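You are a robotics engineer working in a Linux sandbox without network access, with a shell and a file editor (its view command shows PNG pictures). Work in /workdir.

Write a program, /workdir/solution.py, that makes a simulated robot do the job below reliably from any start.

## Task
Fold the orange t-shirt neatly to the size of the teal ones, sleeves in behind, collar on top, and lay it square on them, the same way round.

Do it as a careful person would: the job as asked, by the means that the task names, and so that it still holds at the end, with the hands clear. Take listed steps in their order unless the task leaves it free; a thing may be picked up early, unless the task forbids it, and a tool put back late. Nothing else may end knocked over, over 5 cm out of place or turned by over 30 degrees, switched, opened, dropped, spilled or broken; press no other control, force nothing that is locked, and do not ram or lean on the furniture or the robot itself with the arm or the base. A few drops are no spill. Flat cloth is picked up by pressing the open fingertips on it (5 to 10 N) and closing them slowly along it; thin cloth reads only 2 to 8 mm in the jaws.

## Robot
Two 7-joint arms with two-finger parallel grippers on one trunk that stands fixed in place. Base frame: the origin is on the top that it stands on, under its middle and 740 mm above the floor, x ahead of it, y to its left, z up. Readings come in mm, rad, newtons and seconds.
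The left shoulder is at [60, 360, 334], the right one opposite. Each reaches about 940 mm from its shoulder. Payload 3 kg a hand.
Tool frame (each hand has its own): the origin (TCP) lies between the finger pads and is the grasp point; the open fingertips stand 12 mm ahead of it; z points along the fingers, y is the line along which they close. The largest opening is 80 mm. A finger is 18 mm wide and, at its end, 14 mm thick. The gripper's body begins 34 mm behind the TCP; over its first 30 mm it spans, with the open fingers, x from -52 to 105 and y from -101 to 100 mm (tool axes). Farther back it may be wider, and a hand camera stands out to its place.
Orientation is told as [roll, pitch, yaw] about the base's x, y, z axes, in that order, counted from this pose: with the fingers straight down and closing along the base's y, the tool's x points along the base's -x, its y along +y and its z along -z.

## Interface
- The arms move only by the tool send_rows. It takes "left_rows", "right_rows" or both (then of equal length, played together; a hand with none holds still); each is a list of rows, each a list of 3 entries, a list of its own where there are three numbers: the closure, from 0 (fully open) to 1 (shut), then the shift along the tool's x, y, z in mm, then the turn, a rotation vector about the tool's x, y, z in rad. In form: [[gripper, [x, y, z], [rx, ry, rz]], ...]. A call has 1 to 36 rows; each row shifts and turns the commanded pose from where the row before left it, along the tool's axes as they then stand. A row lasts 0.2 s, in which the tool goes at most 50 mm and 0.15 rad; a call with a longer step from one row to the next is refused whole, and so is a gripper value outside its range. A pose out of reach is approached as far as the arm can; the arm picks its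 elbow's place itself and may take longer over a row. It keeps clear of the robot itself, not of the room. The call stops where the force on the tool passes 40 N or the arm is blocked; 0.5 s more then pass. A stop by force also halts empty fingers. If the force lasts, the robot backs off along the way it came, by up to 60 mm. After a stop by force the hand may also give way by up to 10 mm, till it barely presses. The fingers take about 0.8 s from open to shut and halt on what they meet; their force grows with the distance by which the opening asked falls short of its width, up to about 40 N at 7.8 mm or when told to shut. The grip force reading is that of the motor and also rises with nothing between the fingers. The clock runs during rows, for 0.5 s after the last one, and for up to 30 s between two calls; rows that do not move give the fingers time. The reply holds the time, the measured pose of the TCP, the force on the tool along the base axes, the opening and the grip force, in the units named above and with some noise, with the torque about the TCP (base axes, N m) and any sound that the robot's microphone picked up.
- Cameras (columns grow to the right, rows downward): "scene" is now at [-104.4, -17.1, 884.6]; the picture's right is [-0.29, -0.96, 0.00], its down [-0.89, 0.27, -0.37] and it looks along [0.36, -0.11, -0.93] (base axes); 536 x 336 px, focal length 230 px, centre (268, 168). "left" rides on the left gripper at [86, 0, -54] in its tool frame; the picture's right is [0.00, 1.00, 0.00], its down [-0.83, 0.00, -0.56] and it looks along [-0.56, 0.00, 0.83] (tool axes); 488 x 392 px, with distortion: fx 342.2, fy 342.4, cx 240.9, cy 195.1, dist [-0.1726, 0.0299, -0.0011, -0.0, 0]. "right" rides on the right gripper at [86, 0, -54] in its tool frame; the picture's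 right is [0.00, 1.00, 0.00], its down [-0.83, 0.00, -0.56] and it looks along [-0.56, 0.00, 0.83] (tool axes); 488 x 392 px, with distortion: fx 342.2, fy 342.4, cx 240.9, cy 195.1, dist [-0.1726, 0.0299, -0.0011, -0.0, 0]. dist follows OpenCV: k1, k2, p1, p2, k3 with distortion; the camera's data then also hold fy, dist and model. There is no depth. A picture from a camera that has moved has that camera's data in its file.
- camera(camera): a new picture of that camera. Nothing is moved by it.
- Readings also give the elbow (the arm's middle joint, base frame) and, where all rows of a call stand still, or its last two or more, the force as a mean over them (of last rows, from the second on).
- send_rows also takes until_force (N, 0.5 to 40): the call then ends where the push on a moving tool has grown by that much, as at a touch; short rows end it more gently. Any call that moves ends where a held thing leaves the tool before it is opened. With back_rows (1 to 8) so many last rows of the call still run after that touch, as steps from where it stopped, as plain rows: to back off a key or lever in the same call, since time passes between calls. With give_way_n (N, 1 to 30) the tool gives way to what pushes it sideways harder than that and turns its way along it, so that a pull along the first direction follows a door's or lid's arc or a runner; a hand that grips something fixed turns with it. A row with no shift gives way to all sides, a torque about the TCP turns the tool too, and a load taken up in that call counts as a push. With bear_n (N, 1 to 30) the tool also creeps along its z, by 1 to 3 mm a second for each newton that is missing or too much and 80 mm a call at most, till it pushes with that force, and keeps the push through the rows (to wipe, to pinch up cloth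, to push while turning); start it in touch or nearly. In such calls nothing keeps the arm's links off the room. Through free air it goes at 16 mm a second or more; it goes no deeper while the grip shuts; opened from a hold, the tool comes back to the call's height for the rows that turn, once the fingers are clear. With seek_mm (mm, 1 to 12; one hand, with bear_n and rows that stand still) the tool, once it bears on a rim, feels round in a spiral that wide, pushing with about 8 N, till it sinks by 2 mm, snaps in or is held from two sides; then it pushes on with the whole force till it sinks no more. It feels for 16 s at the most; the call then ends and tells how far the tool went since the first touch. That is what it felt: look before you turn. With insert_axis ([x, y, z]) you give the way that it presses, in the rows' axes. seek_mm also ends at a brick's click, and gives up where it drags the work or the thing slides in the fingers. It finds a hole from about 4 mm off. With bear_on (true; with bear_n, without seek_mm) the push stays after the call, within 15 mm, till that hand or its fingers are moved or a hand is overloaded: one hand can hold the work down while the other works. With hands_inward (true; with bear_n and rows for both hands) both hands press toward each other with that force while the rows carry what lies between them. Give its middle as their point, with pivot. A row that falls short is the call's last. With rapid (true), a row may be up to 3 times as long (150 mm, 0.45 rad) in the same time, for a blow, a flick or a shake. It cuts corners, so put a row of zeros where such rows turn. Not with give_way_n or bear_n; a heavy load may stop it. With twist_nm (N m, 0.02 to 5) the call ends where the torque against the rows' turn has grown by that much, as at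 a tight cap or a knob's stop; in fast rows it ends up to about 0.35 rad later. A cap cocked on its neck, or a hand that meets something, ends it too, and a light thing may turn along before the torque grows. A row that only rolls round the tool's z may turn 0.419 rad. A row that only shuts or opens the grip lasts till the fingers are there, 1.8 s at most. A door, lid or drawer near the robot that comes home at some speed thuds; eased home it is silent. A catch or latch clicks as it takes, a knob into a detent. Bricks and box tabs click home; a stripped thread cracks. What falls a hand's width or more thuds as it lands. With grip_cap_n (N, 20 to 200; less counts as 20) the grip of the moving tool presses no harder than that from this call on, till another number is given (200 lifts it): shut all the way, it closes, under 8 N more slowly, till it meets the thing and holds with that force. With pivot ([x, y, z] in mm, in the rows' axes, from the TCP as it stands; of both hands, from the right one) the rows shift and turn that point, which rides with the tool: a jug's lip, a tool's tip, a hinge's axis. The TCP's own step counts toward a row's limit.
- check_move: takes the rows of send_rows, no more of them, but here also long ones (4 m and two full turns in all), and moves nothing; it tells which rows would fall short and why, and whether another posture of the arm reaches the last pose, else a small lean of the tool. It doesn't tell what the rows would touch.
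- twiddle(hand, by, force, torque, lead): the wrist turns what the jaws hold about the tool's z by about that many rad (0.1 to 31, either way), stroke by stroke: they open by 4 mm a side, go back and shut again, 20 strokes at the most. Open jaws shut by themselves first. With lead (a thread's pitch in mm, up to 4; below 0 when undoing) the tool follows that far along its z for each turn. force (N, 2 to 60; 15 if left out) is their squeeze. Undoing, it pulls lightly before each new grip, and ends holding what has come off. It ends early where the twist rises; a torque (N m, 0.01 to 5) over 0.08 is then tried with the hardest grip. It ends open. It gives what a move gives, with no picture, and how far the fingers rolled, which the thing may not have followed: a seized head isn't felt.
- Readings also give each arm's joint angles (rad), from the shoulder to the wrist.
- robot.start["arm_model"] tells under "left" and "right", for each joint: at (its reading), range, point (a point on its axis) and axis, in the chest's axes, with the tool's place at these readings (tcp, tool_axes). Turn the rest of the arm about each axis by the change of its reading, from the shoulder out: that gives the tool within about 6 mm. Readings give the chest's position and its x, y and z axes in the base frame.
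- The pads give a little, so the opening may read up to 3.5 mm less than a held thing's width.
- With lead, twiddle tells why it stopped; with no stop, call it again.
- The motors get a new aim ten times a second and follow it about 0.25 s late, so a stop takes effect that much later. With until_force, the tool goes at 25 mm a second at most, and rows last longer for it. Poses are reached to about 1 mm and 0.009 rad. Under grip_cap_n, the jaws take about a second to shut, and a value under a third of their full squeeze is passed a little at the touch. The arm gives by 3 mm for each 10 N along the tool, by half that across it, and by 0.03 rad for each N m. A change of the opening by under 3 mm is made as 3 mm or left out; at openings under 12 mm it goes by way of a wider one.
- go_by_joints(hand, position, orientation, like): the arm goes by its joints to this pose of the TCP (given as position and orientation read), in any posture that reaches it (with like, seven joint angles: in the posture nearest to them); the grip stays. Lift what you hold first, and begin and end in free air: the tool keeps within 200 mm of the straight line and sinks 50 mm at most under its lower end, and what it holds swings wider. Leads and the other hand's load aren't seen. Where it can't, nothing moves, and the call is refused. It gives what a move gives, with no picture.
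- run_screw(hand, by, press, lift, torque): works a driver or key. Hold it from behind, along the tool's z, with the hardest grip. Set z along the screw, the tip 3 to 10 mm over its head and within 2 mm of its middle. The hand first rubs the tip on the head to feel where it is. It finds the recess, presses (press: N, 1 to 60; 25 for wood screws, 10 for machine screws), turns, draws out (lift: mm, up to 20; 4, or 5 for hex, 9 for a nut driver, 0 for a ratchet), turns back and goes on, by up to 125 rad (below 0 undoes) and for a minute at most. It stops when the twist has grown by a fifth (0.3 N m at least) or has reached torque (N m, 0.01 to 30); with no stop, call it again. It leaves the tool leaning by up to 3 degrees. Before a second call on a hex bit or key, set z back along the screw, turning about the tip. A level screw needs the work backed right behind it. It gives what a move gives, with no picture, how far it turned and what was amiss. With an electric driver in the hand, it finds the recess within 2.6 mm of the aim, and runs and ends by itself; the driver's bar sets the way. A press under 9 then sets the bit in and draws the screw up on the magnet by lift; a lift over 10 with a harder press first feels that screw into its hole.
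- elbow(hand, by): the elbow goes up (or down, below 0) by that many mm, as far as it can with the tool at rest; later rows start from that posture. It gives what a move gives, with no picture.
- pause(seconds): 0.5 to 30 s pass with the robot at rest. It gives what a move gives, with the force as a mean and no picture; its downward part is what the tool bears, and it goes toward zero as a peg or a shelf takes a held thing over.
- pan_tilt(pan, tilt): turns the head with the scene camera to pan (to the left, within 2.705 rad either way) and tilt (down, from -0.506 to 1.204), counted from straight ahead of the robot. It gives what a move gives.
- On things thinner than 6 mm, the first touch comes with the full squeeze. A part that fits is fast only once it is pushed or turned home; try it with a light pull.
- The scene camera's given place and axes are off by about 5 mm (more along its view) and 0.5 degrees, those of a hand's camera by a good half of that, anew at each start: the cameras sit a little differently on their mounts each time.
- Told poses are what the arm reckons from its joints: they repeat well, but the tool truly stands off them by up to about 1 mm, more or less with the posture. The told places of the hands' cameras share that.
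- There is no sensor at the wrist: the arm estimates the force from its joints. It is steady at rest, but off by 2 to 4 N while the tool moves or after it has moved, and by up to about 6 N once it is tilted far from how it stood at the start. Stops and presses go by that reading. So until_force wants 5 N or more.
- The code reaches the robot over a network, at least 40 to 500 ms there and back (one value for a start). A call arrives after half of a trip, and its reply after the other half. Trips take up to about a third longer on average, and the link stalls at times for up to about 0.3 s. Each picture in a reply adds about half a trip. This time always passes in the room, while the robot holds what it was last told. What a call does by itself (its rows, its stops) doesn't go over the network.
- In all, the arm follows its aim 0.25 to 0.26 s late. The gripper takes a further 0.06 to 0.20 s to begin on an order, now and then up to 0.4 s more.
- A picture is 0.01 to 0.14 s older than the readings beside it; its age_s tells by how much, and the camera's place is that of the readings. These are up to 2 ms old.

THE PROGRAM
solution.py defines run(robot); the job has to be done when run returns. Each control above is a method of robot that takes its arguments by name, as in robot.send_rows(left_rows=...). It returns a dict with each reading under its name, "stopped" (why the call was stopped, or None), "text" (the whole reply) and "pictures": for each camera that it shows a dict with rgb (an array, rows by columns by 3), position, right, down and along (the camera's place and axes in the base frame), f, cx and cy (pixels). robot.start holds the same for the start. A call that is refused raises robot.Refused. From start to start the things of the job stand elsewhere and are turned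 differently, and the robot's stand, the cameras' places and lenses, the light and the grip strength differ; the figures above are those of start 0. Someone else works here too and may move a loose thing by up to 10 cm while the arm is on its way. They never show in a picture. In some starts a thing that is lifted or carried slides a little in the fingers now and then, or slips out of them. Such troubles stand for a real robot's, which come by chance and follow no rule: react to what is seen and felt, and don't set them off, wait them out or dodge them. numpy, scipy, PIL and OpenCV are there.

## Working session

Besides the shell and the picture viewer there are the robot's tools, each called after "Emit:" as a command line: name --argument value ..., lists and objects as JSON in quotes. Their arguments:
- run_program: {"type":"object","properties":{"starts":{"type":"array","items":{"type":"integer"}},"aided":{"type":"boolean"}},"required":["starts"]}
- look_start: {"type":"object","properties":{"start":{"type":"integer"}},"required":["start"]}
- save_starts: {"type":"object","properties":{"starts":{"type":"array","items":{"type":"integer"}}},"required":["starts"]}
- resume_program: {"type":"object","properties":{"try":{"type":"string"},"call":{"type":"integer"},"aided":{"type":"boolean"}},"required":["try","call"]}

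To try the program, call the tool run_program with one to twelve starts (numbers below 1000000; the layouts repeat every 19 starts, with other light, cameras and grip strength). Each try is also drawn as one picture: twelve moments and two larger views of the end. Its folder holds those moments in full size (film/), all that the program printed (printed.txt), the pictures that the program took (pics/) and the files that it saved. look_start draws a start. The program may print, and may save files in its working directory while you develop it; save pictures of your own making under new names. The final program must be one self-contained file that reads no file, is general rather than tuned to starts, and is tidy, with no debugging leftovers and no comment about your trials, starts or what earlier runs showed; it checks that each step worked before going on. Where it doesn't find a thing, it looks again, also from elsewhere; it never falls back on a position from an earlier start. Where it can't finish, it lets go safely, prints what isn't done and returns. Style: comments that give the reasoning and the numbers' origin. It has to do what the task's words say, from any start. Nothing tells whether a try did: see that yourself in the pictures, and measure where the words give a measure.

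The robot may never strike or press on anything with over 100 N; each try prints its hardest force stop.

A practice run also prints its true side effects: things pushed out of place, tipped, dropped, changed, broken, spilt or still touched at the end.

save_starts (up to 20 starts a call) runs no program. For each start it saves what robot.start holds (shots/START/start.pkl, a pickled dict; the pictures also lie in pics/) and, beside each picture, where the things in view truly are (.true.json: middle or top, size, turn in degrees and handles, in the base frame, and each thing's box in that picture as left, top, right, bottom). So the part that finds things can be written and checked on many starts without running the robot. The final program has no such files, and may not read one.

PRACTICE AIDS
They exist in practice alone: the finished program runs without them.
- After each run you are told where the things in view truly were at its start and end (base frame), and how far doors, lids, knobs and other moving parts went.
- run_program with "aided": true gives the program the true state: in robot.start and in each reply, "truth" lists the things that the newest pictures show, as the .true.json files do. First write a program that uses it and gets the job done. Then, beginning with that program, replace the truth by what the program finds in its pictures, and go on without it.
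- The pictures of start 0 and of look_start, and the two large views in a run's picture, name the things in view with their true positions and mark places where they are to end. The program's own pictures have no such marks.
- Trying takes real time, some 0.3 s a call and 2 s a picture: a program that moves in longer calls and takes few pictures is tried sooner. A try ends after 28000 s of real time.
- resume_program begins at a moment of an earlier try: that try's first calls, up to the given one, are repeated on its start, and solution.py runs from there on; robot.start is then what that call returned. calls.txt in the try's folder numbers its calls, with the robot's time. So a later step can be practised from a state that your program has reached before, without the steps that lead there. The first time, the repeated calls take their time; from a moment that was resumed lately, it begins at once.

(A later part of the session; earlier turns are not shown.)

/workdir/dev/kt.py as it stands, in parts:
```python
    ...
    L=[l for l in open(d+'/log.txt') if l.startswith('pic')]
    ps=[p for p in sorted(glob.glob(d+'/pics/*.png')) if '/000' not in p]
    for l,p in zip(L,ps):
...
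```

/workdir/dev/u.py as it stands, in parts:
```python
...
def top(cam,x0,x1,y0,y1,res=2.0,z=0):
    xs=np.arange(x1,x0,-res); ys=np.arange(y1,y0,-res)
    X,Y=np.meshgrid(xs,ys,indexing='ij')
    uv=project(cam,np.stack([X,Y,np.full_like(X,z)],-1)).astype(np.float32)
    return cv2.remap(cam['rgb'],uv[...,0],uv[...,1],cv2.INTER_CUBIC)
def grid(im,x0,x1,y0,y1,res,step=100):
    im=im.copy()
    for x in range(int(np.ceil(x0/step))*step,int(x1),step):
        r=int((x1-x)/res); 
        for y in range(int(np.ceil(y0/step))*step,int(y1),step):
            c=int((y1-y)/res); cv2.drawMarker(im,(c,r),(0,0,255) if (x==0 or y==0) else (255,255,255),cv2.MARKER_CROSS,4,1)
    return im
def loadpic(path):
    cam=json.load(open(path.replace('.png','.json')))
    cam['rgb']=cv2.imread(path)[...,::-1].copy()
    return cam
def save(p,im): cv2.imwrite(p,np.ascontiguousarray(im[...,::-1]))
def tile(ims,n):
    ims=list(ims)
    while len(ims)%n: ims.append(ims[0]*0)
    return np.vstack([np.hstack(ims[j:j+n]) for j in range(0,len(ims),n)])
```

```bash
cd /workdir/runs; for s in 43 44 46 48 50 52 53 55; do echo "=== $s"; grep -E "^(edge|wedge|collar|sleeve|crease|strip|pile|route|lower|edges|==|TROUBLE|REFUSED|CANT)" 062_start$s/log.txt | cut -c1-200; done > /tmp/l2.txt; wc -l /tmp/l2.txt; cat /tmp/l2.txt | grep -v -E "^(wedge|crease|sleeve|collar)"; cat ../dev/hv.py ../dev/sc.py ../dev/u.py
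```

```text
364 /tmp/l2.txt
=== 43
edge 496.0 True -100.0 [340.04634547 319.99859264]
== flat
strip -105.47361129912282 106.24332344213651
== sleeves
pile [3.4005e+02 3.2000e+02 1.8000e-01] goal [434.   163.76   0.  ] 216.0 179.0
route 638 [('left', 3, 0.45, 158, [356.15, 162.7, 0.03]), ('right', 0, 0.45, 78, [434.0, 163.76, -0.0])]
pile [3.5847e+02 1.6404e+02 8.0000e-02] goal [434.   163.76   0.  ] 215.0 178.0
route 276 [('right', 0, 0.45, 75, [433.71, 168.58, 0.04])]
pile [4.4401e+02 1.7101e+02 7.0000e-02] goal [434.   163.76   0.  ] 215.0 178.0
== beside
lower half 20.795165679778002 [-73.36551976  79.02154052]
REFUSED go_by_joints right [556. 171. 410.] it found no way there; nothing moved
edges [38. -5. 32. 11.] (array([453.81914894, 182.19148936]), array([0.92653156, 0.37621705]))
== folded
pile [4.4401e+02 1.7101e+02 7.0000e-02] goal [3.4005e+02 3.2000e+02 1.8000e-01] 215.0 178.0
route 642 [('left', 2, 0.3, 85, [359.7, 164.7, 0.07]), ('left', 1, 0.45, 157, [340.05, 320.0, 0.18])]
pile [3.4808e+02 1.5722e+02 1.1000e-01] goal [3.4005e+02 3.2000e+02 1.8000e-01] 255.0 188.0
route 579 [('right', 0, 0.45, 16, [363.67, 159.01, 0.11]), ('left', 1, 0.45, 163, [340.05, 320.0, 0.18])]
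pile [3.5379e+02 1.5870e+02 1.3000e-01] goal [3.4005e+02 3.2000e+02 1.8000e-01] 253.0 188.0
route 573 [('right', 0, 0.45, 11, [365.03, 160.21, 0.13]), ('left', 1, 0.45, 162, [340.05, 320.0, 0.18])]
pile [3.5658e+02 1.5935e+02 1.3000e-01] goal [3.4005e+02 3.2000e+02 1.8000e-01] 252.0 189.0
route 361 [('left', 1, 0.45, 161, [333.84, 319.12, 0.15])]
pile [3.3823e+02 3.0957e+02 1.3000e-01] goal [3.4005e+02 3.2000e+02 1.8000e-01] 252.0 189.0
route 219 [('left', 1, 0.45, 10, [336.83, 319.55, 0.15])]
pile [3.3819e+02 3.0938e+02 1.3000e-01] goal [3.4005e+02 3.2000e+02 1.8000e-01] 253.0 189.0
route 218 [('left', 1, 0.45, 10, [336.76, 319.54, 0.15])]
pile [3.3841e+02 3.0939e+02 1.3000e-01] goal [3.4005e+02 3.2000e+02 1.8000e-01] 252.0 189.0
route 220 [('left', 1, 0.45, 10, [336.99, 319.57, 0.15])]
pile [3.3839e+02 3.0947e+02 1.3000e-01] goal [3.4005e+02 3.2000e+02 1.8000e-01] 252.0 189.0
route 221 [('left', 1, 0.45, 10, [336.99, 319.57, 0.15])]
pile [3.3838e+02 3.0931e+02 1.3000e-01] goal [3.4005e+02 3.2000e+02 1.8000e-01] 252.0 189.0
route 219 [('left', 1, 0.45, 10, [336.94, 319.56, 0.15])]
pile [3.3835e+02 3.0980e+02 1.3000e-01] goal [3.4005e+02 3.2000e+02 1.8000e-01] 252.0 189.0
route 218 [('left', 1, 0.45, 10, [336.98, 319.57, 0.15])]
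TROUBLE the pile can't be slid into place
=== 44
edge 439.0 True -71.2 [289.85497757 406.83783786]
== flat
strip -114.24941061120636 94.8593956668995
== sleeves
pile [2.8985e+02 4.0684e+02 1.9000e-01] goal [377.   167.82   0.  ] 213.0 175.0
route 809 [('left', 3, 0.45, 240, [312.35, 167.82, -0.0]), ('right', 0, 0.45, 65, [377.0, 167.82, -0.0])]
pile [3.0797e+02 1.7406e+02 4.0000e-02] goal [377.   167.82   0.  ] 214.0 177.0
route 555 [('left', 0, 0.3, 69, [376.61, 176.98, 0.04])]
CANT left hand would fall short: row 4, 5, 6 (row 4: joint 4 at its end (1 is at the shoulder); short by 6.0 mm and 0.052 rad; another posture of the arm reaches the last pose)
CANT left hand would fall short: row 4, 5, 6 (row 4: joint 4 at its end (1 is at the shoulder); short by 6.0 mm and 0.052 rad; another posture of the arm reaches the last pose)
pile [3.0797e+02 1.7406e+02 4.0000e-02] goal [377.   167.82   0.  ] 214.0 177.0
route 638 [('left', 3, 0.3, 8, [308.29, 166.37, 0.04]), ('right', 0, 0.45, 69, [377.0, 167.82, -0.0])]
pile [3.0937e+02 1.7101e+02 5.0000e-02] goal [377.   167.82   0.  ] 213.0 176.0
route 311 [('right', 0, 0.45, 67, [376.7, 174.2, 0.04])]
pile [ 3.8050e+02  1.7285e+02 -8.0000e-02] goal [377.   167.82   0.  ] 212.0 176.0
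== beside
lower half 35.26671821371825 [-149.67089791   90.22960803]
lower half 29.318999280329244 [-127.12054255   76.53889021]
REFUSED go_by_joints right [492. 173. 410.] it found no way there; nothing moved
edges [37. -6. 33. 28.] (array([360.17843866, 178.        ]), array([0.70428314, 0.70991919]))
== folded
pile [ 3.8050e+02  1.7285e+02 -8.0000e-02] goal [2.8985e+02 4.0684e+02 1.9000e-01] 212.0 176.0
route 709 [('left', 2, 0.45, 78, [302.53, 178.83, -0.08]), ('left', 1, 0.45, 228, [289.85, 406.84, 0.19])]
pile [293.71 155.86  -0.  ] goal [2.8985e+02 4.0684e+02 1.9000e-01] 246.0 222.0
route 678 [('left', 1, 0.45, 202, [294.42, 357.44, -0.0]), ('left', 1, 0.45, 50, [289.85, 406.84, 0.19])]
pile [291.99 348.98   0.  ] goal [2.8985e+02 4.0684e+02 1.9000e-01] 246.0 200.0
route 272 [('left', 1, 0.45, 58, [287.32, 406.63, 0.16])]
pile [2.8953e+02 4.0159e+02 1.7000e-01] goal [2.8985e+02 4.0684e+02 1.9000e-01] 246.0 196.0
== home
=== 46
edge 494.0 True -100.0 [278.37425499 466.97183583]
== flat
strip -103.80388835828474 102.9623694361002
== sleeves
pile [ 2.7837e+02  4.6697e+02 -1.5000e-01] goal [432.   160.51   0.  ] 214.0 177.0
route 1275 [('left', 3, 0.45, 90, [280.41, 376.99, 0.2]), ('left', 3, 0.45, 218, [301.67, 160.51, 0.0]), ('right', 0, 0.45, 130, [432.0, 160.51, 0.0])]
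pile [2.8038e+02 3.8047e+02 2.5000e-01] goal [432.   160.51   0.  ] 214.0 177.0
route 887 [('left', 3, 0.45, 222, [307.49, 160.51, -0.0]), ('right', 0, 0.45, 125, [432.0, 160.51, -0.0])]
pile [2.9994e+02 1.6342e+02 3.0000e-02] goal [432.   160.51   0.  ] 214.0 177.0
route 376 [('right', 0, 0.45, 132, [431.69, 168.53, 0.04])]
pile [ 4.3609e+02  1.6256e+02 -1.2000e-01] goal [432.   160.51   0.  ] 214.0 177.0
route 607 [('left', 1, 0.45, 40, [443.86, 201.8, -0.27]), ('left', 3, 0.45, 43, [437.17, 159.68, -0.04])]
pile [ 4.4371e+02  1.9851e+02 -2.9000e-01] goal [432.   160.51   0.  ] 214.0 176.0
route 314 [('left', 3, 0.45, 39, [437.12, 159.64, -0.04])]
pile [4.4435e+02 1.6114e+02 1.0000e-02] goal [432.   160.51   0.  ] 214.0 176.0
== beside
lower half 39.14934765794055 [-98.85276045 107.56535312]
REFUSED go_by_joints right [556. 161. 410.] it found no way there; nothing moved
edges [28.  2. 59. 23.] (array([425.30952381, 181.92857143]), array([ 0.92652304, -0.37623803]))
== folded
pile [4.4435e+02 1.6114e+02 1.0000e-02] goal [ 2.7837e+02  4.6697e+02 -1.5000e-01] 214.0 176.0
route 861 [('left', 1, 0.45, 295, [440.6, 455.79, 0.01]), ('left', 2, 0.45, 163, [278.37, 466.97, -0.15])]
pile [ 4.2497e+02  4.4780e+02 -2.0000e-02] goal [ 2.7837e+02  4.6697e+02 -1.5000e-01] 242.0 204.0
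route 351 [('left', 2, 0.45, 148, [277.82, 460.68, -0.15])]
pile [ 2.7106e+02  4.5880e+02 -1.1000e-01] goal [ 2.7837e+02  4.6697e+02 -1.5000e-01] 241.0 204.0
route 494 [('left', 1, 0.45, 9, [272.11, 467.71, -0.12])]
CANT left hand would fall short: row 4 (row 4: joint 4 at its end (1 is at the shoulder); short by 6.0 mm and 0.052 rad; another posture of the arm reaches the last pose)
CANT left hand would fall short: row 4 (row 4: joint 4 at its end (1 is at the shoulder); short by 6.0 mm and 0.052 rad; another posture of the arm reaches the last pose)
pile [ 2.7106e+02  4.5880e+02 -1.1000e-01] goal [ 2.7837e+02  4.6697e+02 -1.5000e-01] 241.0 204.0
route 744 [('left', 3, 0.45, 40, [266.61, 419.05, -0.11]), ('left', 1, 0.45, 49, [272.35, 467.68, -0.12])]
pile [ 2.6724e+02  4.1585e+02 -8.0000e-02] goal [ 2.7837e+02  4.6697e+02 -1.5000e-01] 241.0 204.0
route 524 [('left', 1, 0.45, 52, [272.41, 467.57, -0.12])]
pile [ 3.1341e+02  4.7694e+02 -3.9000e-01] goal [ 2.7837e+02  4.6697e+02 -1.5000e-01] 254.0 236.0
route 586 [('left', 2, 0.45, 33, [282.31, 487.0, -0.24]), ('left', 3, 0.45, 20, [278.37, 466.97, -0.15])]
pile [ 3.0560e+02  4.8319e+02 -3.0000e-01] goal [ 2.7837e+02  4.6697e+02 -1.5000e-01] 247.0 232.0
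route 520 [('left', 2, 0.45, 23, [283.65, 489.98, -0.3]), ('left', 3, 0.45, 24, [278.37, 466.97, -0.15])]
pile [ 2.9894e+02  4.8645e+02 -3.0000e-01] goal [ 2.7837e+02  4.6697e+02 -1.5000e-01] 244.0 231.0
route 510 [('left', 2, 0.45, 16, [283.95, 491.14, -0.3]), ('left', 3, 0.45, 25, [278.37, 466.97, -0.15])]
pile [ 2.9867e+02  4.8585e+02 -3.0000e-01] goal [ 2.7837e+02  4.6697e+02 -1.5000e-01] 245.0 231.0
route 506 [('left', 2, 0.45, 16, [283.68, 490.4, -0.3]), ('left', 3, 0.45, 24, [278.37, 466.97, -0.15])]
pile [ 2.9842e+02  4.8660e+02 -3.0000e-01] goal [ 2.7837e+02  4.6697e+02 -1.5000e-01] 242.0 231.0
route 510 [('left', 2, 0.45, 15, [283.96, 491.13, -0.3]), ('left', 3, 0.45, 25, [278.37, 466.97, -0.15])]
TROUBLE the pile can't be slid into place
=== 48
edge 443.0 True -74.4 [281.57821366 486.62702907]
REFUSED go_by_joints right [268. 164. 390.] it found no way there; nothing moved
== flat
strip -111.07851060951448 116.83529534612167
== sleeves
pile [ 2.8158e+02  4.8663e+02 -6.0000e-02] goal [381.   172.57   0.  ] 214.0 177.0
route 1135 [('left', 3, 0.45, 90, [292.03, 397.24, 0.29]), ('left', 3, 0.45, 227, [324.79, 172.57, -0.0]), ('right', 0, 0.45, 56, [381.0, 172.57, -0.0])]
pile [2.9020e+02 3.9502e+02 3.4000e-01] goal [381.   172.57   0.  ] 214.0 177.0
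route 769 [('left', 3, 0.45, 228, [334.21, 171.53, 0.04]), ('right', 0, 0.45, 47, [381.0, 172.57, -0.0])]
pile [3.2581e+02 1.7143e+02 8.0000e-02] goal [381.   172.57   0.  ] 214.0 179.0
route 301 [('right', 0, 0.45, 55, [380.87, 174.78, 0.04])]
pile [ 3.9003e+02  1.7256e+02 -7.0000e-02] goal [381.   172.57   0.  ] 213.0 178.0
== beside
lower half 12.900919233166384 [-87.81331746 115.3217346 ]
REFUSED go_by_joints right [502. 173. 410.] it found no way there; nothing moved
edges [36. -6. 83. 14.] (array([365.55, 190.55]), None)
== folded
pile [ 3.9003e+02  1.7256e+02 -7.0000e-02] goal [ 2.8158e+02  4.8663e+02 -6.0000e-02] 213.0 178.0
route 829 [('left', 1, 0.45, 315, [387.88, 487.97, 0.08]), ('left', 2, 0.45, 106, [281.58, 486.63, -0.06])]
pile [3.7632e+02 4.6341e+02 5.0000e-02] goal [ 2.8158e+02  4.8663e+02 -6.0000e-02] 239.0 221.0
route 522 [('left', 1, 0.45, 23, [375.07, 486.5, 0.05]), ('left', 2, 0.45, 93, [281.58, 486.63, -0.06])]
pile [3.7587e+02 4.6365e+02 5.0000e-02] goal [ 2.8158e+02  4.8663e+02 -6.0000e-02] 240.0 221.0
route 521 [('left', 1, 0.45, 23, [374.65, 486.47, 0.05]), ('left', 2, 0.45, 93, [281.58, 486.63, -0.06])]
pile [3.7566e+02 4.8181e+02 4.0000e-02] goal [ 2.8158e+02  4.8663e+02 -6.0000e-02] 240.0 221.0
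route 296 [('left', 2, 0.45, 94, [281.62, 481.13, -0.03])]
pile [2.8242e+02 4.8105e+02 4.0000e-02] goal [ 2.8158e+02  4.8663e+02 -6.0000e-02] 240.0 221.0
route 605 [('right', 1, 0.45, 40, [280.83, 521.02, 0.04]), ('left', 3, 0.45, 34, [281.0, 486.62, -0.03])]
pile [2.8082e+02 5.1611e+02 4.0000e-02] goal [ 2.8158e+02  4.8663e+02 -6.0000e-02] 239.0 221.0
route 239 [('left', 3, 0.45, 29, [280.9, 486.63, -0.03])]
pile [285.01 484.02  -0.  ] goal [ 2.8158e+02  4.8663e+02 -6.0000e-02] 240.0 218.0
== home
=== 50
edge 398.0 True -38.400000000000006 [213.94024649 160.64179237]
pile [213.94 160.64  -0.39] goal [296.   375.27  -0.39] 213.0 176.0
route 474 [('right', 1, 0.45, 230, [292.14, 376.66, -0.31])]
CANT right hand would fall short: row 2, 3 (row 2: joint 6 at its end (1 is at the shoulder); short by 34.0 mm and 0.0 rad; another posture of the arm reaches the last pose)
pile [ 2.8591e+02  3.5666e+02 -3.0000e-01] goal [296.   375.27  -0.39] 216.0 176.0
== flat
CANT left hand would fall short: row 1 (row 1: the arm would meet the robot's body; short by 100.0 mm and 0.0 rad; no clear posture reaches the last pose from here; it does with the tool turned by [-0
CANT left hand would fall short: row 1 (row 1: the arm would meet the robot's body; short by 102.0 mm and 0.0 rad; no clear posture reaches the last pose from here; it does with the tool turned by [-0
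strip -115.77900690036363 108.04432582263715
== sleeves
pile [ 2.8591e+02  3.5666e+02 -3.0000e-01] goal [336.   188.05   0.  ] 216.0 176.0
route 1455 [('left', 3, 0.45, 40, [277.18, 317.63, -0.14]), ('left', 1, 0.45, 95, [248.53, 408.03, 0.76]), ('left', 3, 0.45, 237, [336.0, 188.05, 0.0])]
pile [ 2.8089e+02  3.1902e+02 -6.0000e-02] goal [336.   188.05   0.  ] 215.0 175.0
route 1099 [('left', 1, 0.45, 90, [251.21, 403.99, 0.73]), ('left', 3, 0.45, 232, [329.05, 185.57, -0.04])]
pile [267.11 415.42   0.52] goal [336.   188.05   0.  ] 222.0 177.0
route 512 [('left', 3, 0.45, 237, [328.16, 185.96, -0.0])]
pile [3.2915e+02 1.8905e+02 6.0000e-02] goal [336.   188.05   0.  ] 218.0 175.0
== beside
lower half 9.522853728240065 [-133.30038342   83.1825426 ]
lower half 4.879035500686126 [-113.45539675   72.45047286]
edges [ 39. -33.  11.  44.] (array([302.62576687, 194.42944785]), array([0.97063607, 0.24055274]))
== folded
pile [3.2915e+02 1.8905e+02 6.0000e-02] goal [213.94 160.64  -0.39] 218.0 175.0
route 626 [('left', 3, 0.45, 64, [323.45, 125.18, -0.24]), ('left', 2, 0.45, 115, [213.94, 160.64, -0.39])]
pile [ 2.9785e+02  1.3695e+02 -4.0000e-02] goal [213.94 160.64  -0.39] 243.0 226.0
route 342 [('left', 2, 0.45, 87, [212.65, 154.3, -0.36])]
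pile [203.1  144.44  -0.28] goal [213.94 160.64  -0.39] 245.0 228.0
route 249 [('left', 1, 0.45, 19, [209.06, 162.27, -0.36])]
CANT left hand would fall short: row 2, 3 (row 2: the arm would meet the robot's body; short by 9.0 mm and 0.0 rad; another posture of the arm reaches the last pose)
CANT left hand would fall short: row 2 (row 2: the arm would meet the robot's body; short by 22.0 mm and 0.0 rad; another posture of the arm reaches the last pose)
pile [203.1  144.44  -0.28] goal [213.94 160.64  -0.39] 245.0 228.0
route 249 [('right', 1, 0.45, 19, [209.06, 162.27, -0.36])]
CANT right hand would fall short: row 3, 4 (row 3: joint 6 at its end (1 is at the shoulder); short by 45.0 mm and 0.0 rad; another posture of the arm reaches the last pose)
CANT right hand would fall short: row 3, 4 (row 3: joint 6 at its end (1 is at the shoulder); short by 45.0 mm and 0.0 rad; another posture of the arm reaches the last pose)
pile [203.1  144.44  -0.28] goal [213.94 160.64  -0.39] 245.0 228.0
route 700 [('right', 3, 0.3, 39, [186.61, 108.87, -0.58]), ('left', 1, 0.45, 59, [213.94, 160.64, -0.39])]
pile [192.71 113.03  -0.51] goal [213.94 160.64  -0.39] 245.0 227.0
route 259 [('left', 1, 0.45, 52, [216.02, 159.6, -0.41])]
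CANT left hand would fall short: row 2 (row 2: the arm would meet the robot's body; short by 42.0 mm and 0.0 rad; another posture of the arm reaches the last pose)
CANT left hand would fall short: row 2 (row 2: the arm would meet the robot's body; short by 45.0 mm and 0.0 rad; another posture of the arm reaches the last pose)
pile [192.71 113.03  -0.51] goal [213.94 160.64  -0.39] 245.0 227.0
route 259 [('right', 1, 0.3, 52, [216.02, 159.6, -0.41])]
CANT right hand would fall short: row 3 (row 3: the arm would meet the robot's body; short by 13.0 mm and 0.0 rad; another posture of the arm reaches the last pose)
CANT right hand would fall short: row 3 (row 3: the arm would meet the robot's body; short by 28.0 mm and 0.0 rad; another posture of the arm reaches the last pose)
pile [192.71 113.03  -0.51] goal [213.94 160.64  -0.39] 245.0 227.0
route 465 [('left', 2, 0.45, 2, [191.28, 113.84, -0.51]), ('left', 1, 0.45, 52, [213.94, 160.64, -0.39])]
pile [187.2  114.14  -0.47] goal [213.94 160.64  -0.39] 243.0 228.0
route 255 [('left', 1, 0.45, 53, [210.06, 162.47, -0.41])]
CANT left hand would fall short: row 2, 3 (row 2: the arm would meet the robot's body; short by 54.0 mm and 0.0 rad; another posture of the arm reaches the last pose)
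CANT left hand would fall short: row 2, 3, 4 (row 2: the arm would meet the robot's body; short by 49.0 mm and 0.0 rad; another posture of the arm reaches the last pose)
pile [187.2  114.14  -0.47] goal [213.94 160.64  -0.39] 243.0 228.0
route 255 [('right', 1, 0.3, 53, [210.06, 162.47, -0.41])]
CANT right hand would fall short: row 3 (row 3: the arm would meet the robot's body; short by 42.0 mm and 0.0 rad; another posture of the arm reaches the last pose)
CANT right hand would fall short: row 3 (row 3: the arm would meet the robot's body; short by 41.0 mm and 0.0 rad; another posture of the arm reaches the last pose)
TROUBLE the pile can't be slid into place
=== 52
edge 393.0 True -34.4 [ 85.31214699 584.34688234]
REFUSED go_by_joints right [268. 153. 390.] it found no way there; nothing moved
== flat
strip -111.80291659892562 107.70666453587688
== sleeves
pile [ 8.5310e+01  5.8435e+02 -3.3000e-01] goal [331.   193.87   0.  ] 216.0 177.0
route 1348 [('left', 0, 0.3, 256, [336.61, 537.94, -0.03]), ('left', 3, 0.45, 344, [331.0, 193.87, -0.0])]
pile [3.4190e+02 5.3861e+02 1.4000e-01] goal [331.   193.87   0.  ] 214.0 177.0
route 795 [('left', 2, 0.45, 35, [307.12, 533.7, 0.14]), ('left', 3, 0.45, 341, [331.0, 193.87, -0.0])]
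pile [3.1527e+02 5.3441e+02 1.7000e-01] goal [331.   193.87   0.  ] 214.0 177.0
route 542 [('left', 3, 0.45, 341, [337.16, 194.26, -0.04])]
pile [3.3433e+02 3.6799e+02 1.2000e-01] goal [331.   193.87   0.  ] 213.0 178.0
route 375 [('left', 3, 0.45, 174, [340.98, 194.25, -0.04])]
pile [3.3403e+02 3.6809e+02 1.2000e-01] goal [331.   193.87   0.  ] 214.0 178.0
route 376 [('left', 3, 0.45, 174, [340.78, 194.25, -0.04])]
pile [338.04 199.06   0.  ] goal [331.   193.87   0.  ] 214.0 180.0
== beside
lower half 42.764439681091915 [-105.01283916   97.02264536]
REFUSED go_by_joints right [450. 199. 410.] it found no way there; nothing moved
edges [ 29. -15.  39.  19.] (array([327.17834395, 220.60509554]), array([0.98984105, 0.1421784 ]))
== folded
pile [338.04 199.06   0.  ] goal [ 8.5310e+01  5.8435e+02 -3.3000e-01] 214.0 180.0
route 1057 [('left', 1, 0.45, 343, [337.48, 542.23, 0.0]), ('left', 2, 0.45, 256, [85.31, 584.35, -0.33])]
pile [3.3096e+02 5.5337e+02 3.5000e-01] goal [ 8.5310e+01  5.8435e+02 -3.3000e-01] 241.0 221.0
route 737 [('left', 2, 0.45, 175, [155.9, 557.36, -0.4]), ('left', 2, 0.45, 76, [85.31, 584.35, -0.33])]
pile [1.9454e+02 5.2205e+02 1.7000e-01] goal [ 8.5310e+01  5.8435e+02 -3.3000e-01] 238.0 225.0
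TROUBLE there is no way to slide the pile
=== 53
edge 396.0 True -36.800000000000004 [171.70245053 539.43317235]
REFUSED go_by_joints right [278. 191. 390.] it found no way there; nothing moved
== flat
strip -116.51657523796224 102.3229859275407
== sleeves
pile [ 1.7170e+02  5.3943e+02 -1.3000e-01] goal [334.   169.03   0.  ] 214.0 177.0
route 1605 [('left', 0, 0.3, 160, [330.36, 518.75, -0.13]), ('left', 1, 0.45, 56, [334.0, 574.83, -0.0]), ('left', 3, 0.45, 406, [334.0, 169.03, -0.0])]
CANT left hand would fall short: row 3, 4, 5, 6, 7, 8, 9, 10, 11 (row 3: joint 1, 4 at its end (1 is at the shoulder); short by 14.0 mm and 0.087 rad; another posture of the arm reaches the last pose)
CANT left hand would fall short: row 3, 4, 5, 6, 7, 8, 9, 10, 11 (row 3: joint 1, 4 at its end (1 is at the shoulder); short by 14.0 mm and 0.087 rad; another posture of the arm reaches the last pose)
pile [ 1.7170e+02  5.3943e+02 -1.3000e-01] goal [334.   169.03   0.  ] 214.0 177.0
TROUBLE there is no way to slide the pile
=== 55
edge 443.0 True -74.4 [247.85820595 574.00080425]
REFUSED go_by_joints right [348. 230. 390.] it found no way there; nothing moved
== flat
strip -105.59858856758822 97.49148805217361
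== sleeves
pile [ 2.4786e+02  5.7400e+02 -1.0000e-02] goal [381.   163.17   0.  ] 214.0 178.0
route 1160 [('left', 0, 0.45, 134, [382.16, 573.24, -0.01]), ('left', 3, 0.45, 410, [381.0, 163.17, -0.0])]
pile [3.9001e+02 5.8475e+02 2.1000e-01] goal [381.   163.17   0.  ] 215.0 177.0
route 842 [('left', 3, 0.45, 91, [395.61, 494.26, -0.09]), ('left', 3, 0.45, 331, [381.0, 163.17, -0.0])]
pile [ 3.9587e+02  5.0109e+02 -3.0000e-02] goal [381.   163.17   0.  ] 214.0 178.0
route 538 [('left', 3, 0.45, 338, [390.15, 163.01, -0.0])]
pile [3.8690e+02 1.6877e+02 3.0000e-02] goal [381.   163.17   0.  ] 214.0 180.0
== beside
lower half 18.934628941647613 [-75.6650668   83.55607862]
REFUSED go_by_joints right [499. 169. 410.] it found no way there; nothing moved
edges [ 35. -11.  24. -11.] (None, None)
== folded
pile [3.8690e+02 1.6877e+02 3.0000e-02] goal [ 2.4786e+02  5.7400e+02 -1.0000e-02] 214.0 180.0
route 927 [('left', 1, 0.45, 416, [344.76, 582.3, 0.18]), ('left', 2, 0.45, 97, [247.86, 574.0, -0.01])]
pile [ 3.6928e+02  2.3258e+02 -5.0000e-02] goal [ 2.4786e+02  5.7400e+02 -1.0000e-02] 247.0 186.0
route 863 [('left', 1, 0.45, 347, [360.63, 579.32, 0.1]), ('left', 2, 0.45, 113, [247.86, 574.0, -0.01])]
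pile [ 3.6835e+02  5.2667e+02 -2.0000e-02] goal [ 2.4786e+02  5.7400e+02 -1.0000e-02] 245.0 189.0
route 567 [('left', 1, 0.45, 46, [369.33, 572.36, -0.02]), ('left', 2, 0.45, 121, [247.86, 574.0, -0.01])]
pile [ 3.6931e+02  5.7186e+02 -1.1000e-01] goal [ 2.4786e+02  5.7400e+02 -1.0000e-02] 246.0 187.0
route 323 [('left', 2, 0.45, 121, [248.33, 580.53, -0.03])]
pile [ 2.4031e+02  5.8401e+02 -9.0000e-02] goal [ 2.4786e+02  5.7400e+02 -1.0000e-02] 246.0 187.0
route 689 [('left', 0, 0.45, 8, [248.31, 583.27, -0.09]), ('left', 3, 0.45, 9, [247.86, 574.0, -0.01])]
pile [ 2.4078e+02  5.8392e+02 -1.0000e-01] goal [ 2.4786e+02  5.7400e+02 -1.0000e-02] 245.0 187.0
route 820 [('left', 3, 0.45, 10, [240.24, 574.04, -0.01]), ('left', 0, 0.45, 8, [247.86, 574.0, -0.01])]
pile [ 2.4029e+02  5.7764e+02 -7.0000e-02] goal [ 2.4786e+02  5.7400e+02 -1.0000e-02] 245.0 187.0
route 632 [('left', 0, 0.45, 40, [280.18, 574.72, -0.07]), ('left', 2, 0.45, 32, [247.99, 576.42, -0.03])]
pile [ 2.4157e+02  5.7734e+02 -8.0000e-02] goal [ 2.4786e+02  5.7400e+02 -1.0000e-02] 246.0 187.0
route 633 [('left', 0, 0.45, 40, [281.45, 574.26, -0.08]), ('left', 2, 0.45, 34, [247.97, 576.1, -0.03])]
pile [ 2.6976e+02  5.7736e+02 -5.0000e-02] goal [ 2.4786e+02  5.7400e+02 -1.0000e-02] 251.0 187.0
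route 223 [('left', 2, 0.45, 22, [248.02, 578.21, -0.03])]
pile [ 2.3871e+02  5.7939e+02 -1.1000e-01] goal [ 2.4786e+02  5.7400e+02 -1.0000e-02] 251.0 187.0
route 662 [('left', 0, 0.45, 79, [316.32, 564.85, -0.26]), ('left', 2, 0.45, 69, [247.86, 574.0, -0.01])]
TROUBLE the pile can't be slid into place
import sys,glob,re,json
from u import *
# high hand views: hv.py run start first last cols
ims=[]; run=sys.argv[1]; cols=int(sys.argv[2])
for spec in sys.argv[3:]:
    s,a,b=spec.split(':'); d=f'/workdir/runs/{run}_start{s}'
    for p in sorted(glob.glob(d+'/pics/*_right.png')+glob.glob(d+'/pics/*_left.png')):
        n=int(p.split('/')[-1][:3])
        if not int(a)<=n<=int(b): continue
        c=loadpic(p)
        if c['position'][2]<430: continue
        y=c['position'][1]; x=c['position'][0]; box=(x-250,x+190,y-280,y+280); res=560/(1900//cols)
        im=grid(top(c,*box,res,4),*box,res)[:int(438/res),:int(558/res)]; im=np.ascontiguousarray(im); cv2.putText(im,s+'/'+p.split('/')[-1][:5],(3,16),0,.5,(0,0,255),1); ims.append(im)
save('/tmp/m0.png',tile(ims,cols))
import sys,glob
import cv2,numpy as np
from u import tile,save
# scene crops: sc.py run cols x0,y0,x1,y1 start:first:last ...
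run=sys.argv[1]; cols=int(sys.argv[2]); x0,y0,x1,y1=map(int,sys.argv[3].split(',')); ims=[]
for spec in sys.argv[4:]:
    s,a,b=spec.split(':')
    for p in sorted(glob.glob(f'/workdir/runs/{run}_start{s}/pics/*_scene.png')):
        n=int(p.split('/')[-1][:3])
        if int(a)<=n<=int(b):
            im=cv2.imread(p)[y0:y1,x0:x1]; k=1900/cols/(x1-x0)
            im=cv2.resize(im,None,fx=k,fy=k,interpolation=cv2.INTER_CUBIC); cv2.putText(im,f'{s}/{n}',(3,16),0,.5,(255,0,0),1); ims.append(im)
cv2.imwrite('/tmp/m0.png',tile(ims,cols))
import numpy as np, cv2, pickle, json
def project(cam,P):
    P=np.asarray(P,float); d=P-np.array(cam['position'])
    x=d@np.array(cam['right']); y=d@np.array(cam['down']); z=d@np.array(cam['along'])
    zz=np.maximum(z,1e-3); x=x/zz; y=y/zz
    r2=x*x+y*y
    if 'dist' in cam:
        k1,k2,p1,p2,k3=cam['dist']; k=1+k1*r2+k2*r2*r2+k3*r2**3
        x,y=x*k+2*p1*x*y+p2*(r2+2*x*x), y*k+p1*(r2+2*y*y)+2*p2*x*y
    u=cam['cx']+cam['f']*x; v=cam['cy']+cam.get('fy',cam['f'])*y
    bad=(z<1)|(r2>(1.3 if 'dist' in cam else 9))
    return np.stack([np.where(bad,-1e4,u),np.where(bad,-1e4,v)],-1)
def top(cam,x0,x1,y0,y1,res=2.0,z=0):
    xs=np.arange(x1,x0,-res); ys=np.arange(y1,y0,-res)
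    X,Y=np.meshgrid(xs,ys,indexing='ij')
    uv=project(cam,np.stack([X,Y,np.full_like(X,z)],-1)).astype(np.float32)
    return cv2.remap(cam['rgb'],uv[...,0],uv[...,1],cv2.INTER_CUBIC)
def grid(im,x0,x1,y0,y1,res,step=100):
    im=im.copy()
    for x in range(int(np.ceil(x0/step))*step,int(x1),step):
        r=int((x1-x)/res); 
        for y in range(int(np.ceil(y0/step))*step,int(y1),step):
            c=int((y1-y)/res); cv2.drawMarker(im,(c,r),(0,0,255) if (x==0 or y==0) else (255,255,255),cv2.MARKER_CROSS,4,1)
    return im
def loadpic(path):
    cam=json.load(open(path.replace('.png','.json')))
    cam['rgb']=cv2.imread(path)[...,::-1].copy()
    return cam
def save(p,im): cv2.imwrite(p,np.ascontiguousarray(im[...,::-1]))
def tile(ims,n):
    ims=list(ims)
    while len(ims)%n: ims.append(ims[0]*0)
    return np.vstack([np.hstack(ims[j:j+n]) for j in range(0,len(ims),n)])
```

```bash
cd /workdir/runs; ls 062_start43 062_start43/film; ls 062_start43/pics | grep png | tr '\n' ' '; grep -n -A40 "== beside" 062_start43/log.txt | cut -c1-260 | head -70
```

```text
062_start43:
calls.txt
film
film.png
log.txt
pics
printed.txt
solution.py

062_start43/film:
00_0s.png
01_19s.png
02_51s.png
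03_71s.png
04_101s.png
05_128s.png
06_160s.png
07_202s.png
08_251s.png
09_279s.png
10_353s.png
11_405s.png
000_left.png 000_right.png 000_scene.png 006_left.png 010_right.png 011_scene.png 012_right.png 014_right.png 017_right.png 018_right.png 021_right.png 030_left.png 034_left.png 048_right.png 054_left.png 068_right.png 073_left.png 081_right.png 084_right.png 090_right.png 093_right.png 101_left.png 103_left.png 109_right.png 119_left.png 130_left.png 133_right.png 137_left.png 150_scene.png 153_scene.png 156_scene.png 162_right.png 171_left.png 181_left.png 191_left.png 199_left.png 207_left.png 214_left.png 222_left.png 229_left.png 237_left.png 244_left.png 245_scene.png 161:== beside
162-jump t=218.3 r=1157 l [440 480 320] F2 g80.0 u-143 q[-0.3 -0.5 -0.   2.5 -0.   1.1 -0.8] 
163-jump t=221.0 r=1159 r [ 426 -100  440] F-2 g80.0 u-9 q[0.3 0.  0.2 1.7 0.3 1.9 0.5] 
164-pic right [[240, -155, 16], [208, -39, 31], [333, -106, 33], [367, -118, 10]] [431.0, -91.0, 2.0] 0.4 71.0
165-  teal [440.0, 177.0, 31.0] 94.0
166-  teal [429.0, 170.0, 10.0] 92.0
167-collar [440.70905751 -92.24332344] 1.1102230246251565e-16 1.2956745006317372 (None, None)
168-jump t=225.7 r=1165 r [ 404 -247  140] F1 g80.0 u-63 q[ 0.7 -0.2 -0.4  2.9  0.6  0.4 -1.8] 
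169-jump t=228.5 r=1168 l [403 -27 130] F2 g80.0 u37 q[ 0.8  0.2  0.   2.3 -0.   0.6 -0.7] 
170-pic left [[240, -155, 16], [208, -39, 31], [333, -106, 33], [367, -118, 10]] [431.0, -91.0, 2.0] 0.4 71.0
171-  teal [440.0, 177.0, 31.0] 94.0
172-  teal [429.0, 170.0, 10.0] 92.0
173-send t=230.1 r=1171 l [404 -28  75] F1 g80.0 u65 q[ 0.8  0.4  0.   2.3 -0.   0.5 -0.7] 
174-send t=231.4 r=1175 l [404 -27  16] F1 g73.9 u96 q[ 0.8  0.5  0.   2.3 -0.   0.3 -0.7] 
175-send t=233.0 r=1186 l [404 -28   4] F10 g73.9 u103 q[ 0.8  0.5  0.   2.3 -0.   0.3 -0.7] 
176-SHUT 2.2 left joints allow a turn about the tool's z of: [3.665, -3.491]
177-send t=235.2 r=1202 l [404 -28   4] F10 g5.5 u101 q[ 0.8  0.5  0.   2.3 -0.   0.3 -0.7] 
178-send t=237.0 r=1216 l [404 -31  36] F0 g5.5 u139 q[ 0.3  0.5  0.5  2.4  0.2  0.  -1.1] 
179-send t=238.4 r=1227 r [ 404 -156   76] F0 g80.0 u17 q[ 0.9  0.1 -0.3  2.7  1.2  0.3 -2.1] 
180-send t=239.6 r=1235 r [ 404 -157   18] F-0 g73.9 u62 q[ 0.9  0.4 -0.2  2.6  1.5  0.4 -2.4] 
181-send t=241.2 r=1248 r [ 404 -158    6] F7 g73.9 u68 q[ 0.9  0.4 -0.3  2.6  1.6  0.4 -2.5] 
182-SHUT 2.2 right joints allow a turn about the tool's z of: [4.538, -1.047]
183-send t=243.4 r=1272 r [ 404 -157    7] F4 g5.5 u68 q[ 0.9  0.4 -0.3  2.6  1.6  0.4 -2.5] 
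184-send t=247.6 r=1313 l [336 -27 501] F0 g5.5 u-167 q[ 0.1 -0.5  0.6  2.1  0.6  1.3 -1. ] r [ 336 -157  500] F-1 g5.2 u-193 q[ 0.6 -0.8 -0.1  2.4  0.2  1.4 -1. ] 
185-send t=250.8 r=1339 l [316 227 482] F1 g5.5 u-226 q[ 0.  -0.8  0.1  2.3  0.4  1.8 -1.3] r [327  97 482] F-0 g5.2 u-59 q[ 0.8 -0.2  0.   2.   0.5  1.2 -0.9] 
186-pic scene [[267, 185, 160], [285, 180, 117], [309, 139, 444], [325, 137, 508]] [340.0, 165.0, 488.0] 0.09 512.0
187-send t=254.2 r=1368 l [530 242 277] F1 g5.5 u-17 q[-0.  -0.   0.2  2.2  0.3  1.2 -1.5] r [541 113 277] F-1 g5.2 u81 q[ 0.7  0.4 -0.1  1.7  0.6  1.1 -1.3] 
188-send t=256.5 r=1390 l [660 252 196] F0 g5.5 u125 q[-0.   0.4  0.1  1.8  0.2  1.2 -1.5] r [670 123 197] F-2 g5.2 u196 q[ 0.6  0.9 -0.1  1.1  0.6  1.2 -1.3] 
189-pic scene [[390, 179, 51], [358, 197, 57], [637, 166, 162], [669, 163, 223]] [684.0, 190.0, 203.0] 0.39 226.0
190-  teal [440.0, 177.0, 31.0] 94.0
191-  teal [429.0, 170.0, 10.0] 92.0
192-lower half 20.795165679778002 [-73.36551976  79.02154052]
193-send t=259.6 r=1425 l [455 237 147] F1 g5.5 u9 q[-0.   0.1  0.2  2.5  0.3  0.9 -1.5] r [466 108 147] F-2 g5.2 u93 q[ 0.7  0.5  0.   1.9  0.8  0.9 -1.4] 
194-send t=264.4 r=1488 l [363 230  68] F1 g5.5 u32 q[-1.3  0.6  1.3  2.8 -1.   0.5 -0.6] r [374 101  68] F1 g5.2 u86 q[ 0.8  0.5  0.3  2.3  1.4  0.1 -2. ] 
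195-pic scene [[387, 179, 49], [355, 196, 54], [395, 145, 52], [347, 138, 89]] [383.0, 168.0, 77.0] 0.23 100.0
196-  teal [440.0, 177.0, 31.0] 94.0
197-  teal [429.0, 170.0, 10.0] 92.0
198-send t=266.0 r=1512 l [363 230  68] F0 g24.4 u31 q[-1.3  0.6  1.3  2.8 -1.   0.5 -0.6] r [374 101  68] F0 g24.1 u86 q[ 0.8  0.5  0.3  2.3  1.4  0.1 -2. ] 
199-send t=268.6 r=1542 l [324 227  58] F1 g24.4 u23 q[-1.2  0.3  1.3  3.  -0.5  0.2 -0.9] r [333  98  58] F0 g24.1 u90 q[ 0.8  0.5  0.4  2.3  1.6  0.  -2.2] 
200-send t=270.3 r=1561 l [323 253 168] F1 g24.4 u-90 q[-1.9  0.8  2.   2.9 -0.5  1.  -0.8] r [333  72 168] F-2 g24.1 u5 q[ 0.8  0.1  0.2  2.5  1.   0.2 -1.6] 
201-jump t=274.5 r=1574 l [440 480 320] F1 g24.4 u-142 q[-0.3 -0.5 -0.   2.5 -0.   1.1 -0.8] 
```

View /workdir/runs/062_start43/film.png

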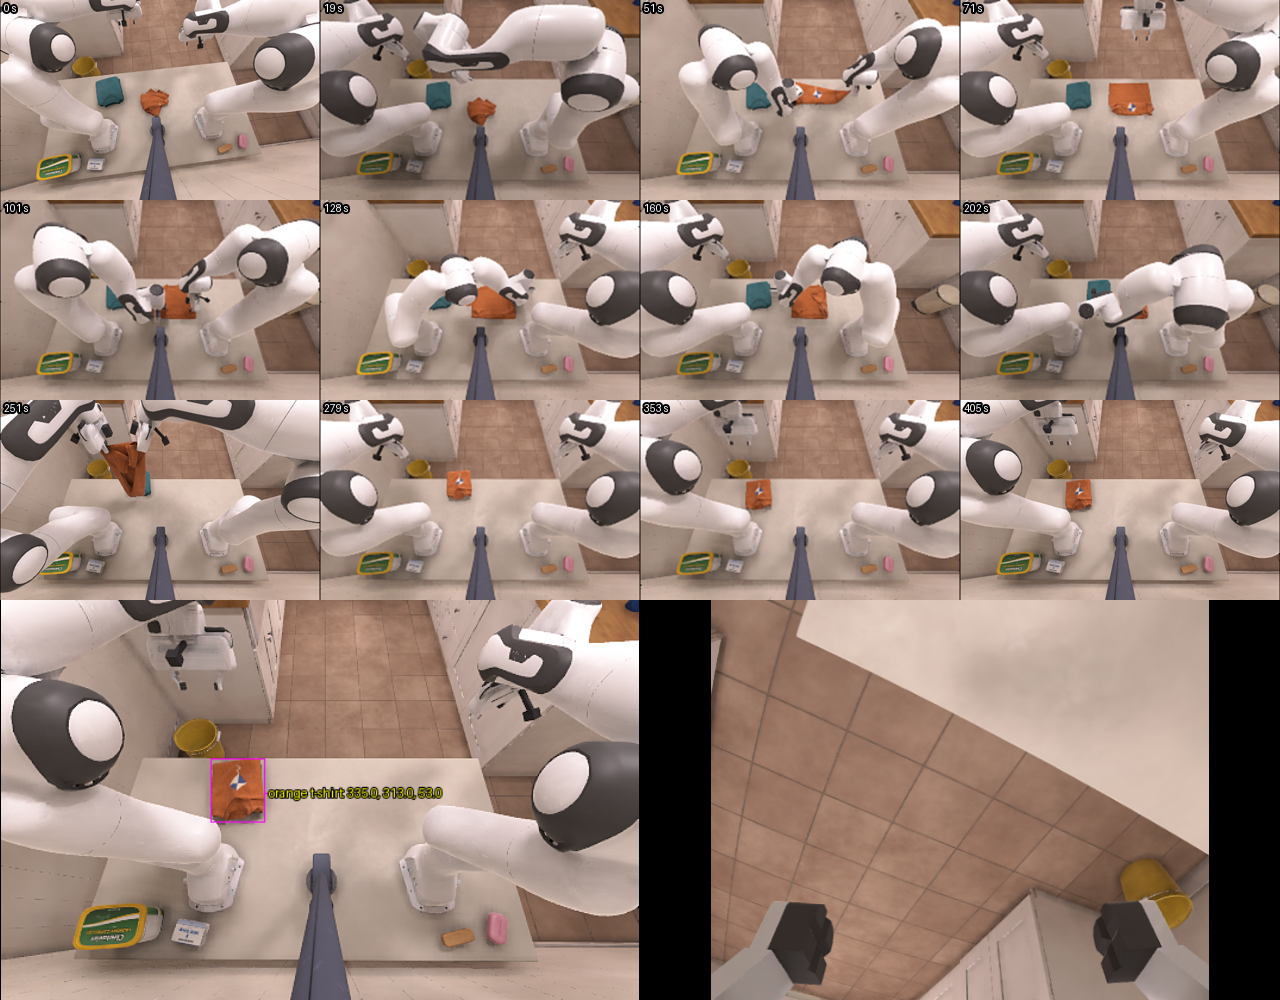

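```bash
cd /workdir/dev; cat > fv.py <<'E'
import sys,glob
from u import *
# first high hand view after the last fold scene picture: fv.py run cols starts..
ims=[]; run=sys.argv[1]; cols=int(sys.argv[2])
for s in sys.argv[3:]:
    s,*nn=s.split(':')
    d=f'/workdir/runs/{run}_start{s}'
    ps=sorted(glob.glob(d+'/pics/*.png'))
    for p in ps:
        n=int(p.split('/')[-1][:3])
        if str(n) not in nn: continue
        c=loadpic(p)
        im=top(c,-100,700,-300,800,2,45).astype(float)
        m=(im[...,0]>1.6*im[...,1]+5)&(im[...,1]>1.3*im[...,2])
        r,k=np.argwhere(m).mean(0); x=700-2*r; y=800-2*k
        box=(x-170,x+170,y-170,y+170); res=340/(1900//cols)
        im=grid(top(c,*box,res,45),*box,res,50)[:int(338/res),:int(338/res)]; im=np.ascontiguousarray(im); cv2.putText(im,s+'/'+p.split('/')[-1][:5],(3,16),0,.5,(0,0,255),1); ims.append(im)
save('/tmp/m0.png',tile(ims,cols))
E
for s in 41 43 44 46 48 50 52 55; do echo $s $(ls ../runs/062_start$s/pics | grep png | tr '\n' ' ' | sed 's/.png//g' | cut -d' ' -f26-); done
```

```text
41 127_left 135_left 143_left 147_right 151_left 165_scene 168_scene 171_scene 177_right 186_left 193_left 199_left 207_left 215_left 222_left 229_left 236_left 244_left 252_left 253_scene
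43 130_left 133_right 137_left 150_scene 153_scene 156_scene 162_right 171_left 181_left 191_left 199_left 207_left 214_left 222_left 229_left 237_left 244_left 245_scene
44 129_left 140_left 143_right 147_left 162_scene 165_scene 167_scene 170_scene 173_scene 179_right 188_left 196_left 203_left 204_left
46 129_left 140_left 147_left 155_left 159_right 162_left 176_scene 179_scene 182_scene 188_right 197_left 205_left 217_left 224_left 232_left 239_left 247_left 254_left 262_left 263_scene
48 136_left 139_right 143_left 158_scene 161_scene 164_scene 170_right 180_left 187_left 195_left 202_left 212_left 220_left 221_left
50 124_right 131_left 133_left 139_right 148_left 156_left 164_left 167_right 171_left 184_scene 187_scene 189_scene 192_scene 195_scene 202_right 210_left 218_left 237_left 255_left 266_scene
52 123_left 131_left 140_left 142_left 149_left 151_left 159_left 162_right 166_left 181_scene 184_scene 187_scene 193_right 202_left 210_left 211_scene
55 121_left 129_left 137_left 141_right 144_left 158_scene 161_scene 164_scene 170_right 179_left 181_left 189_left 197_left 204_left 212_left 220_left 226_left 234_left 241_left 249_left 250_scene
```

```bash
cd /workdir/dev; python fv.py 062 4 41:186 43:171 44:188 46:197 48:180 50:210 52:202 55:189
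```

```text
(no output)
```

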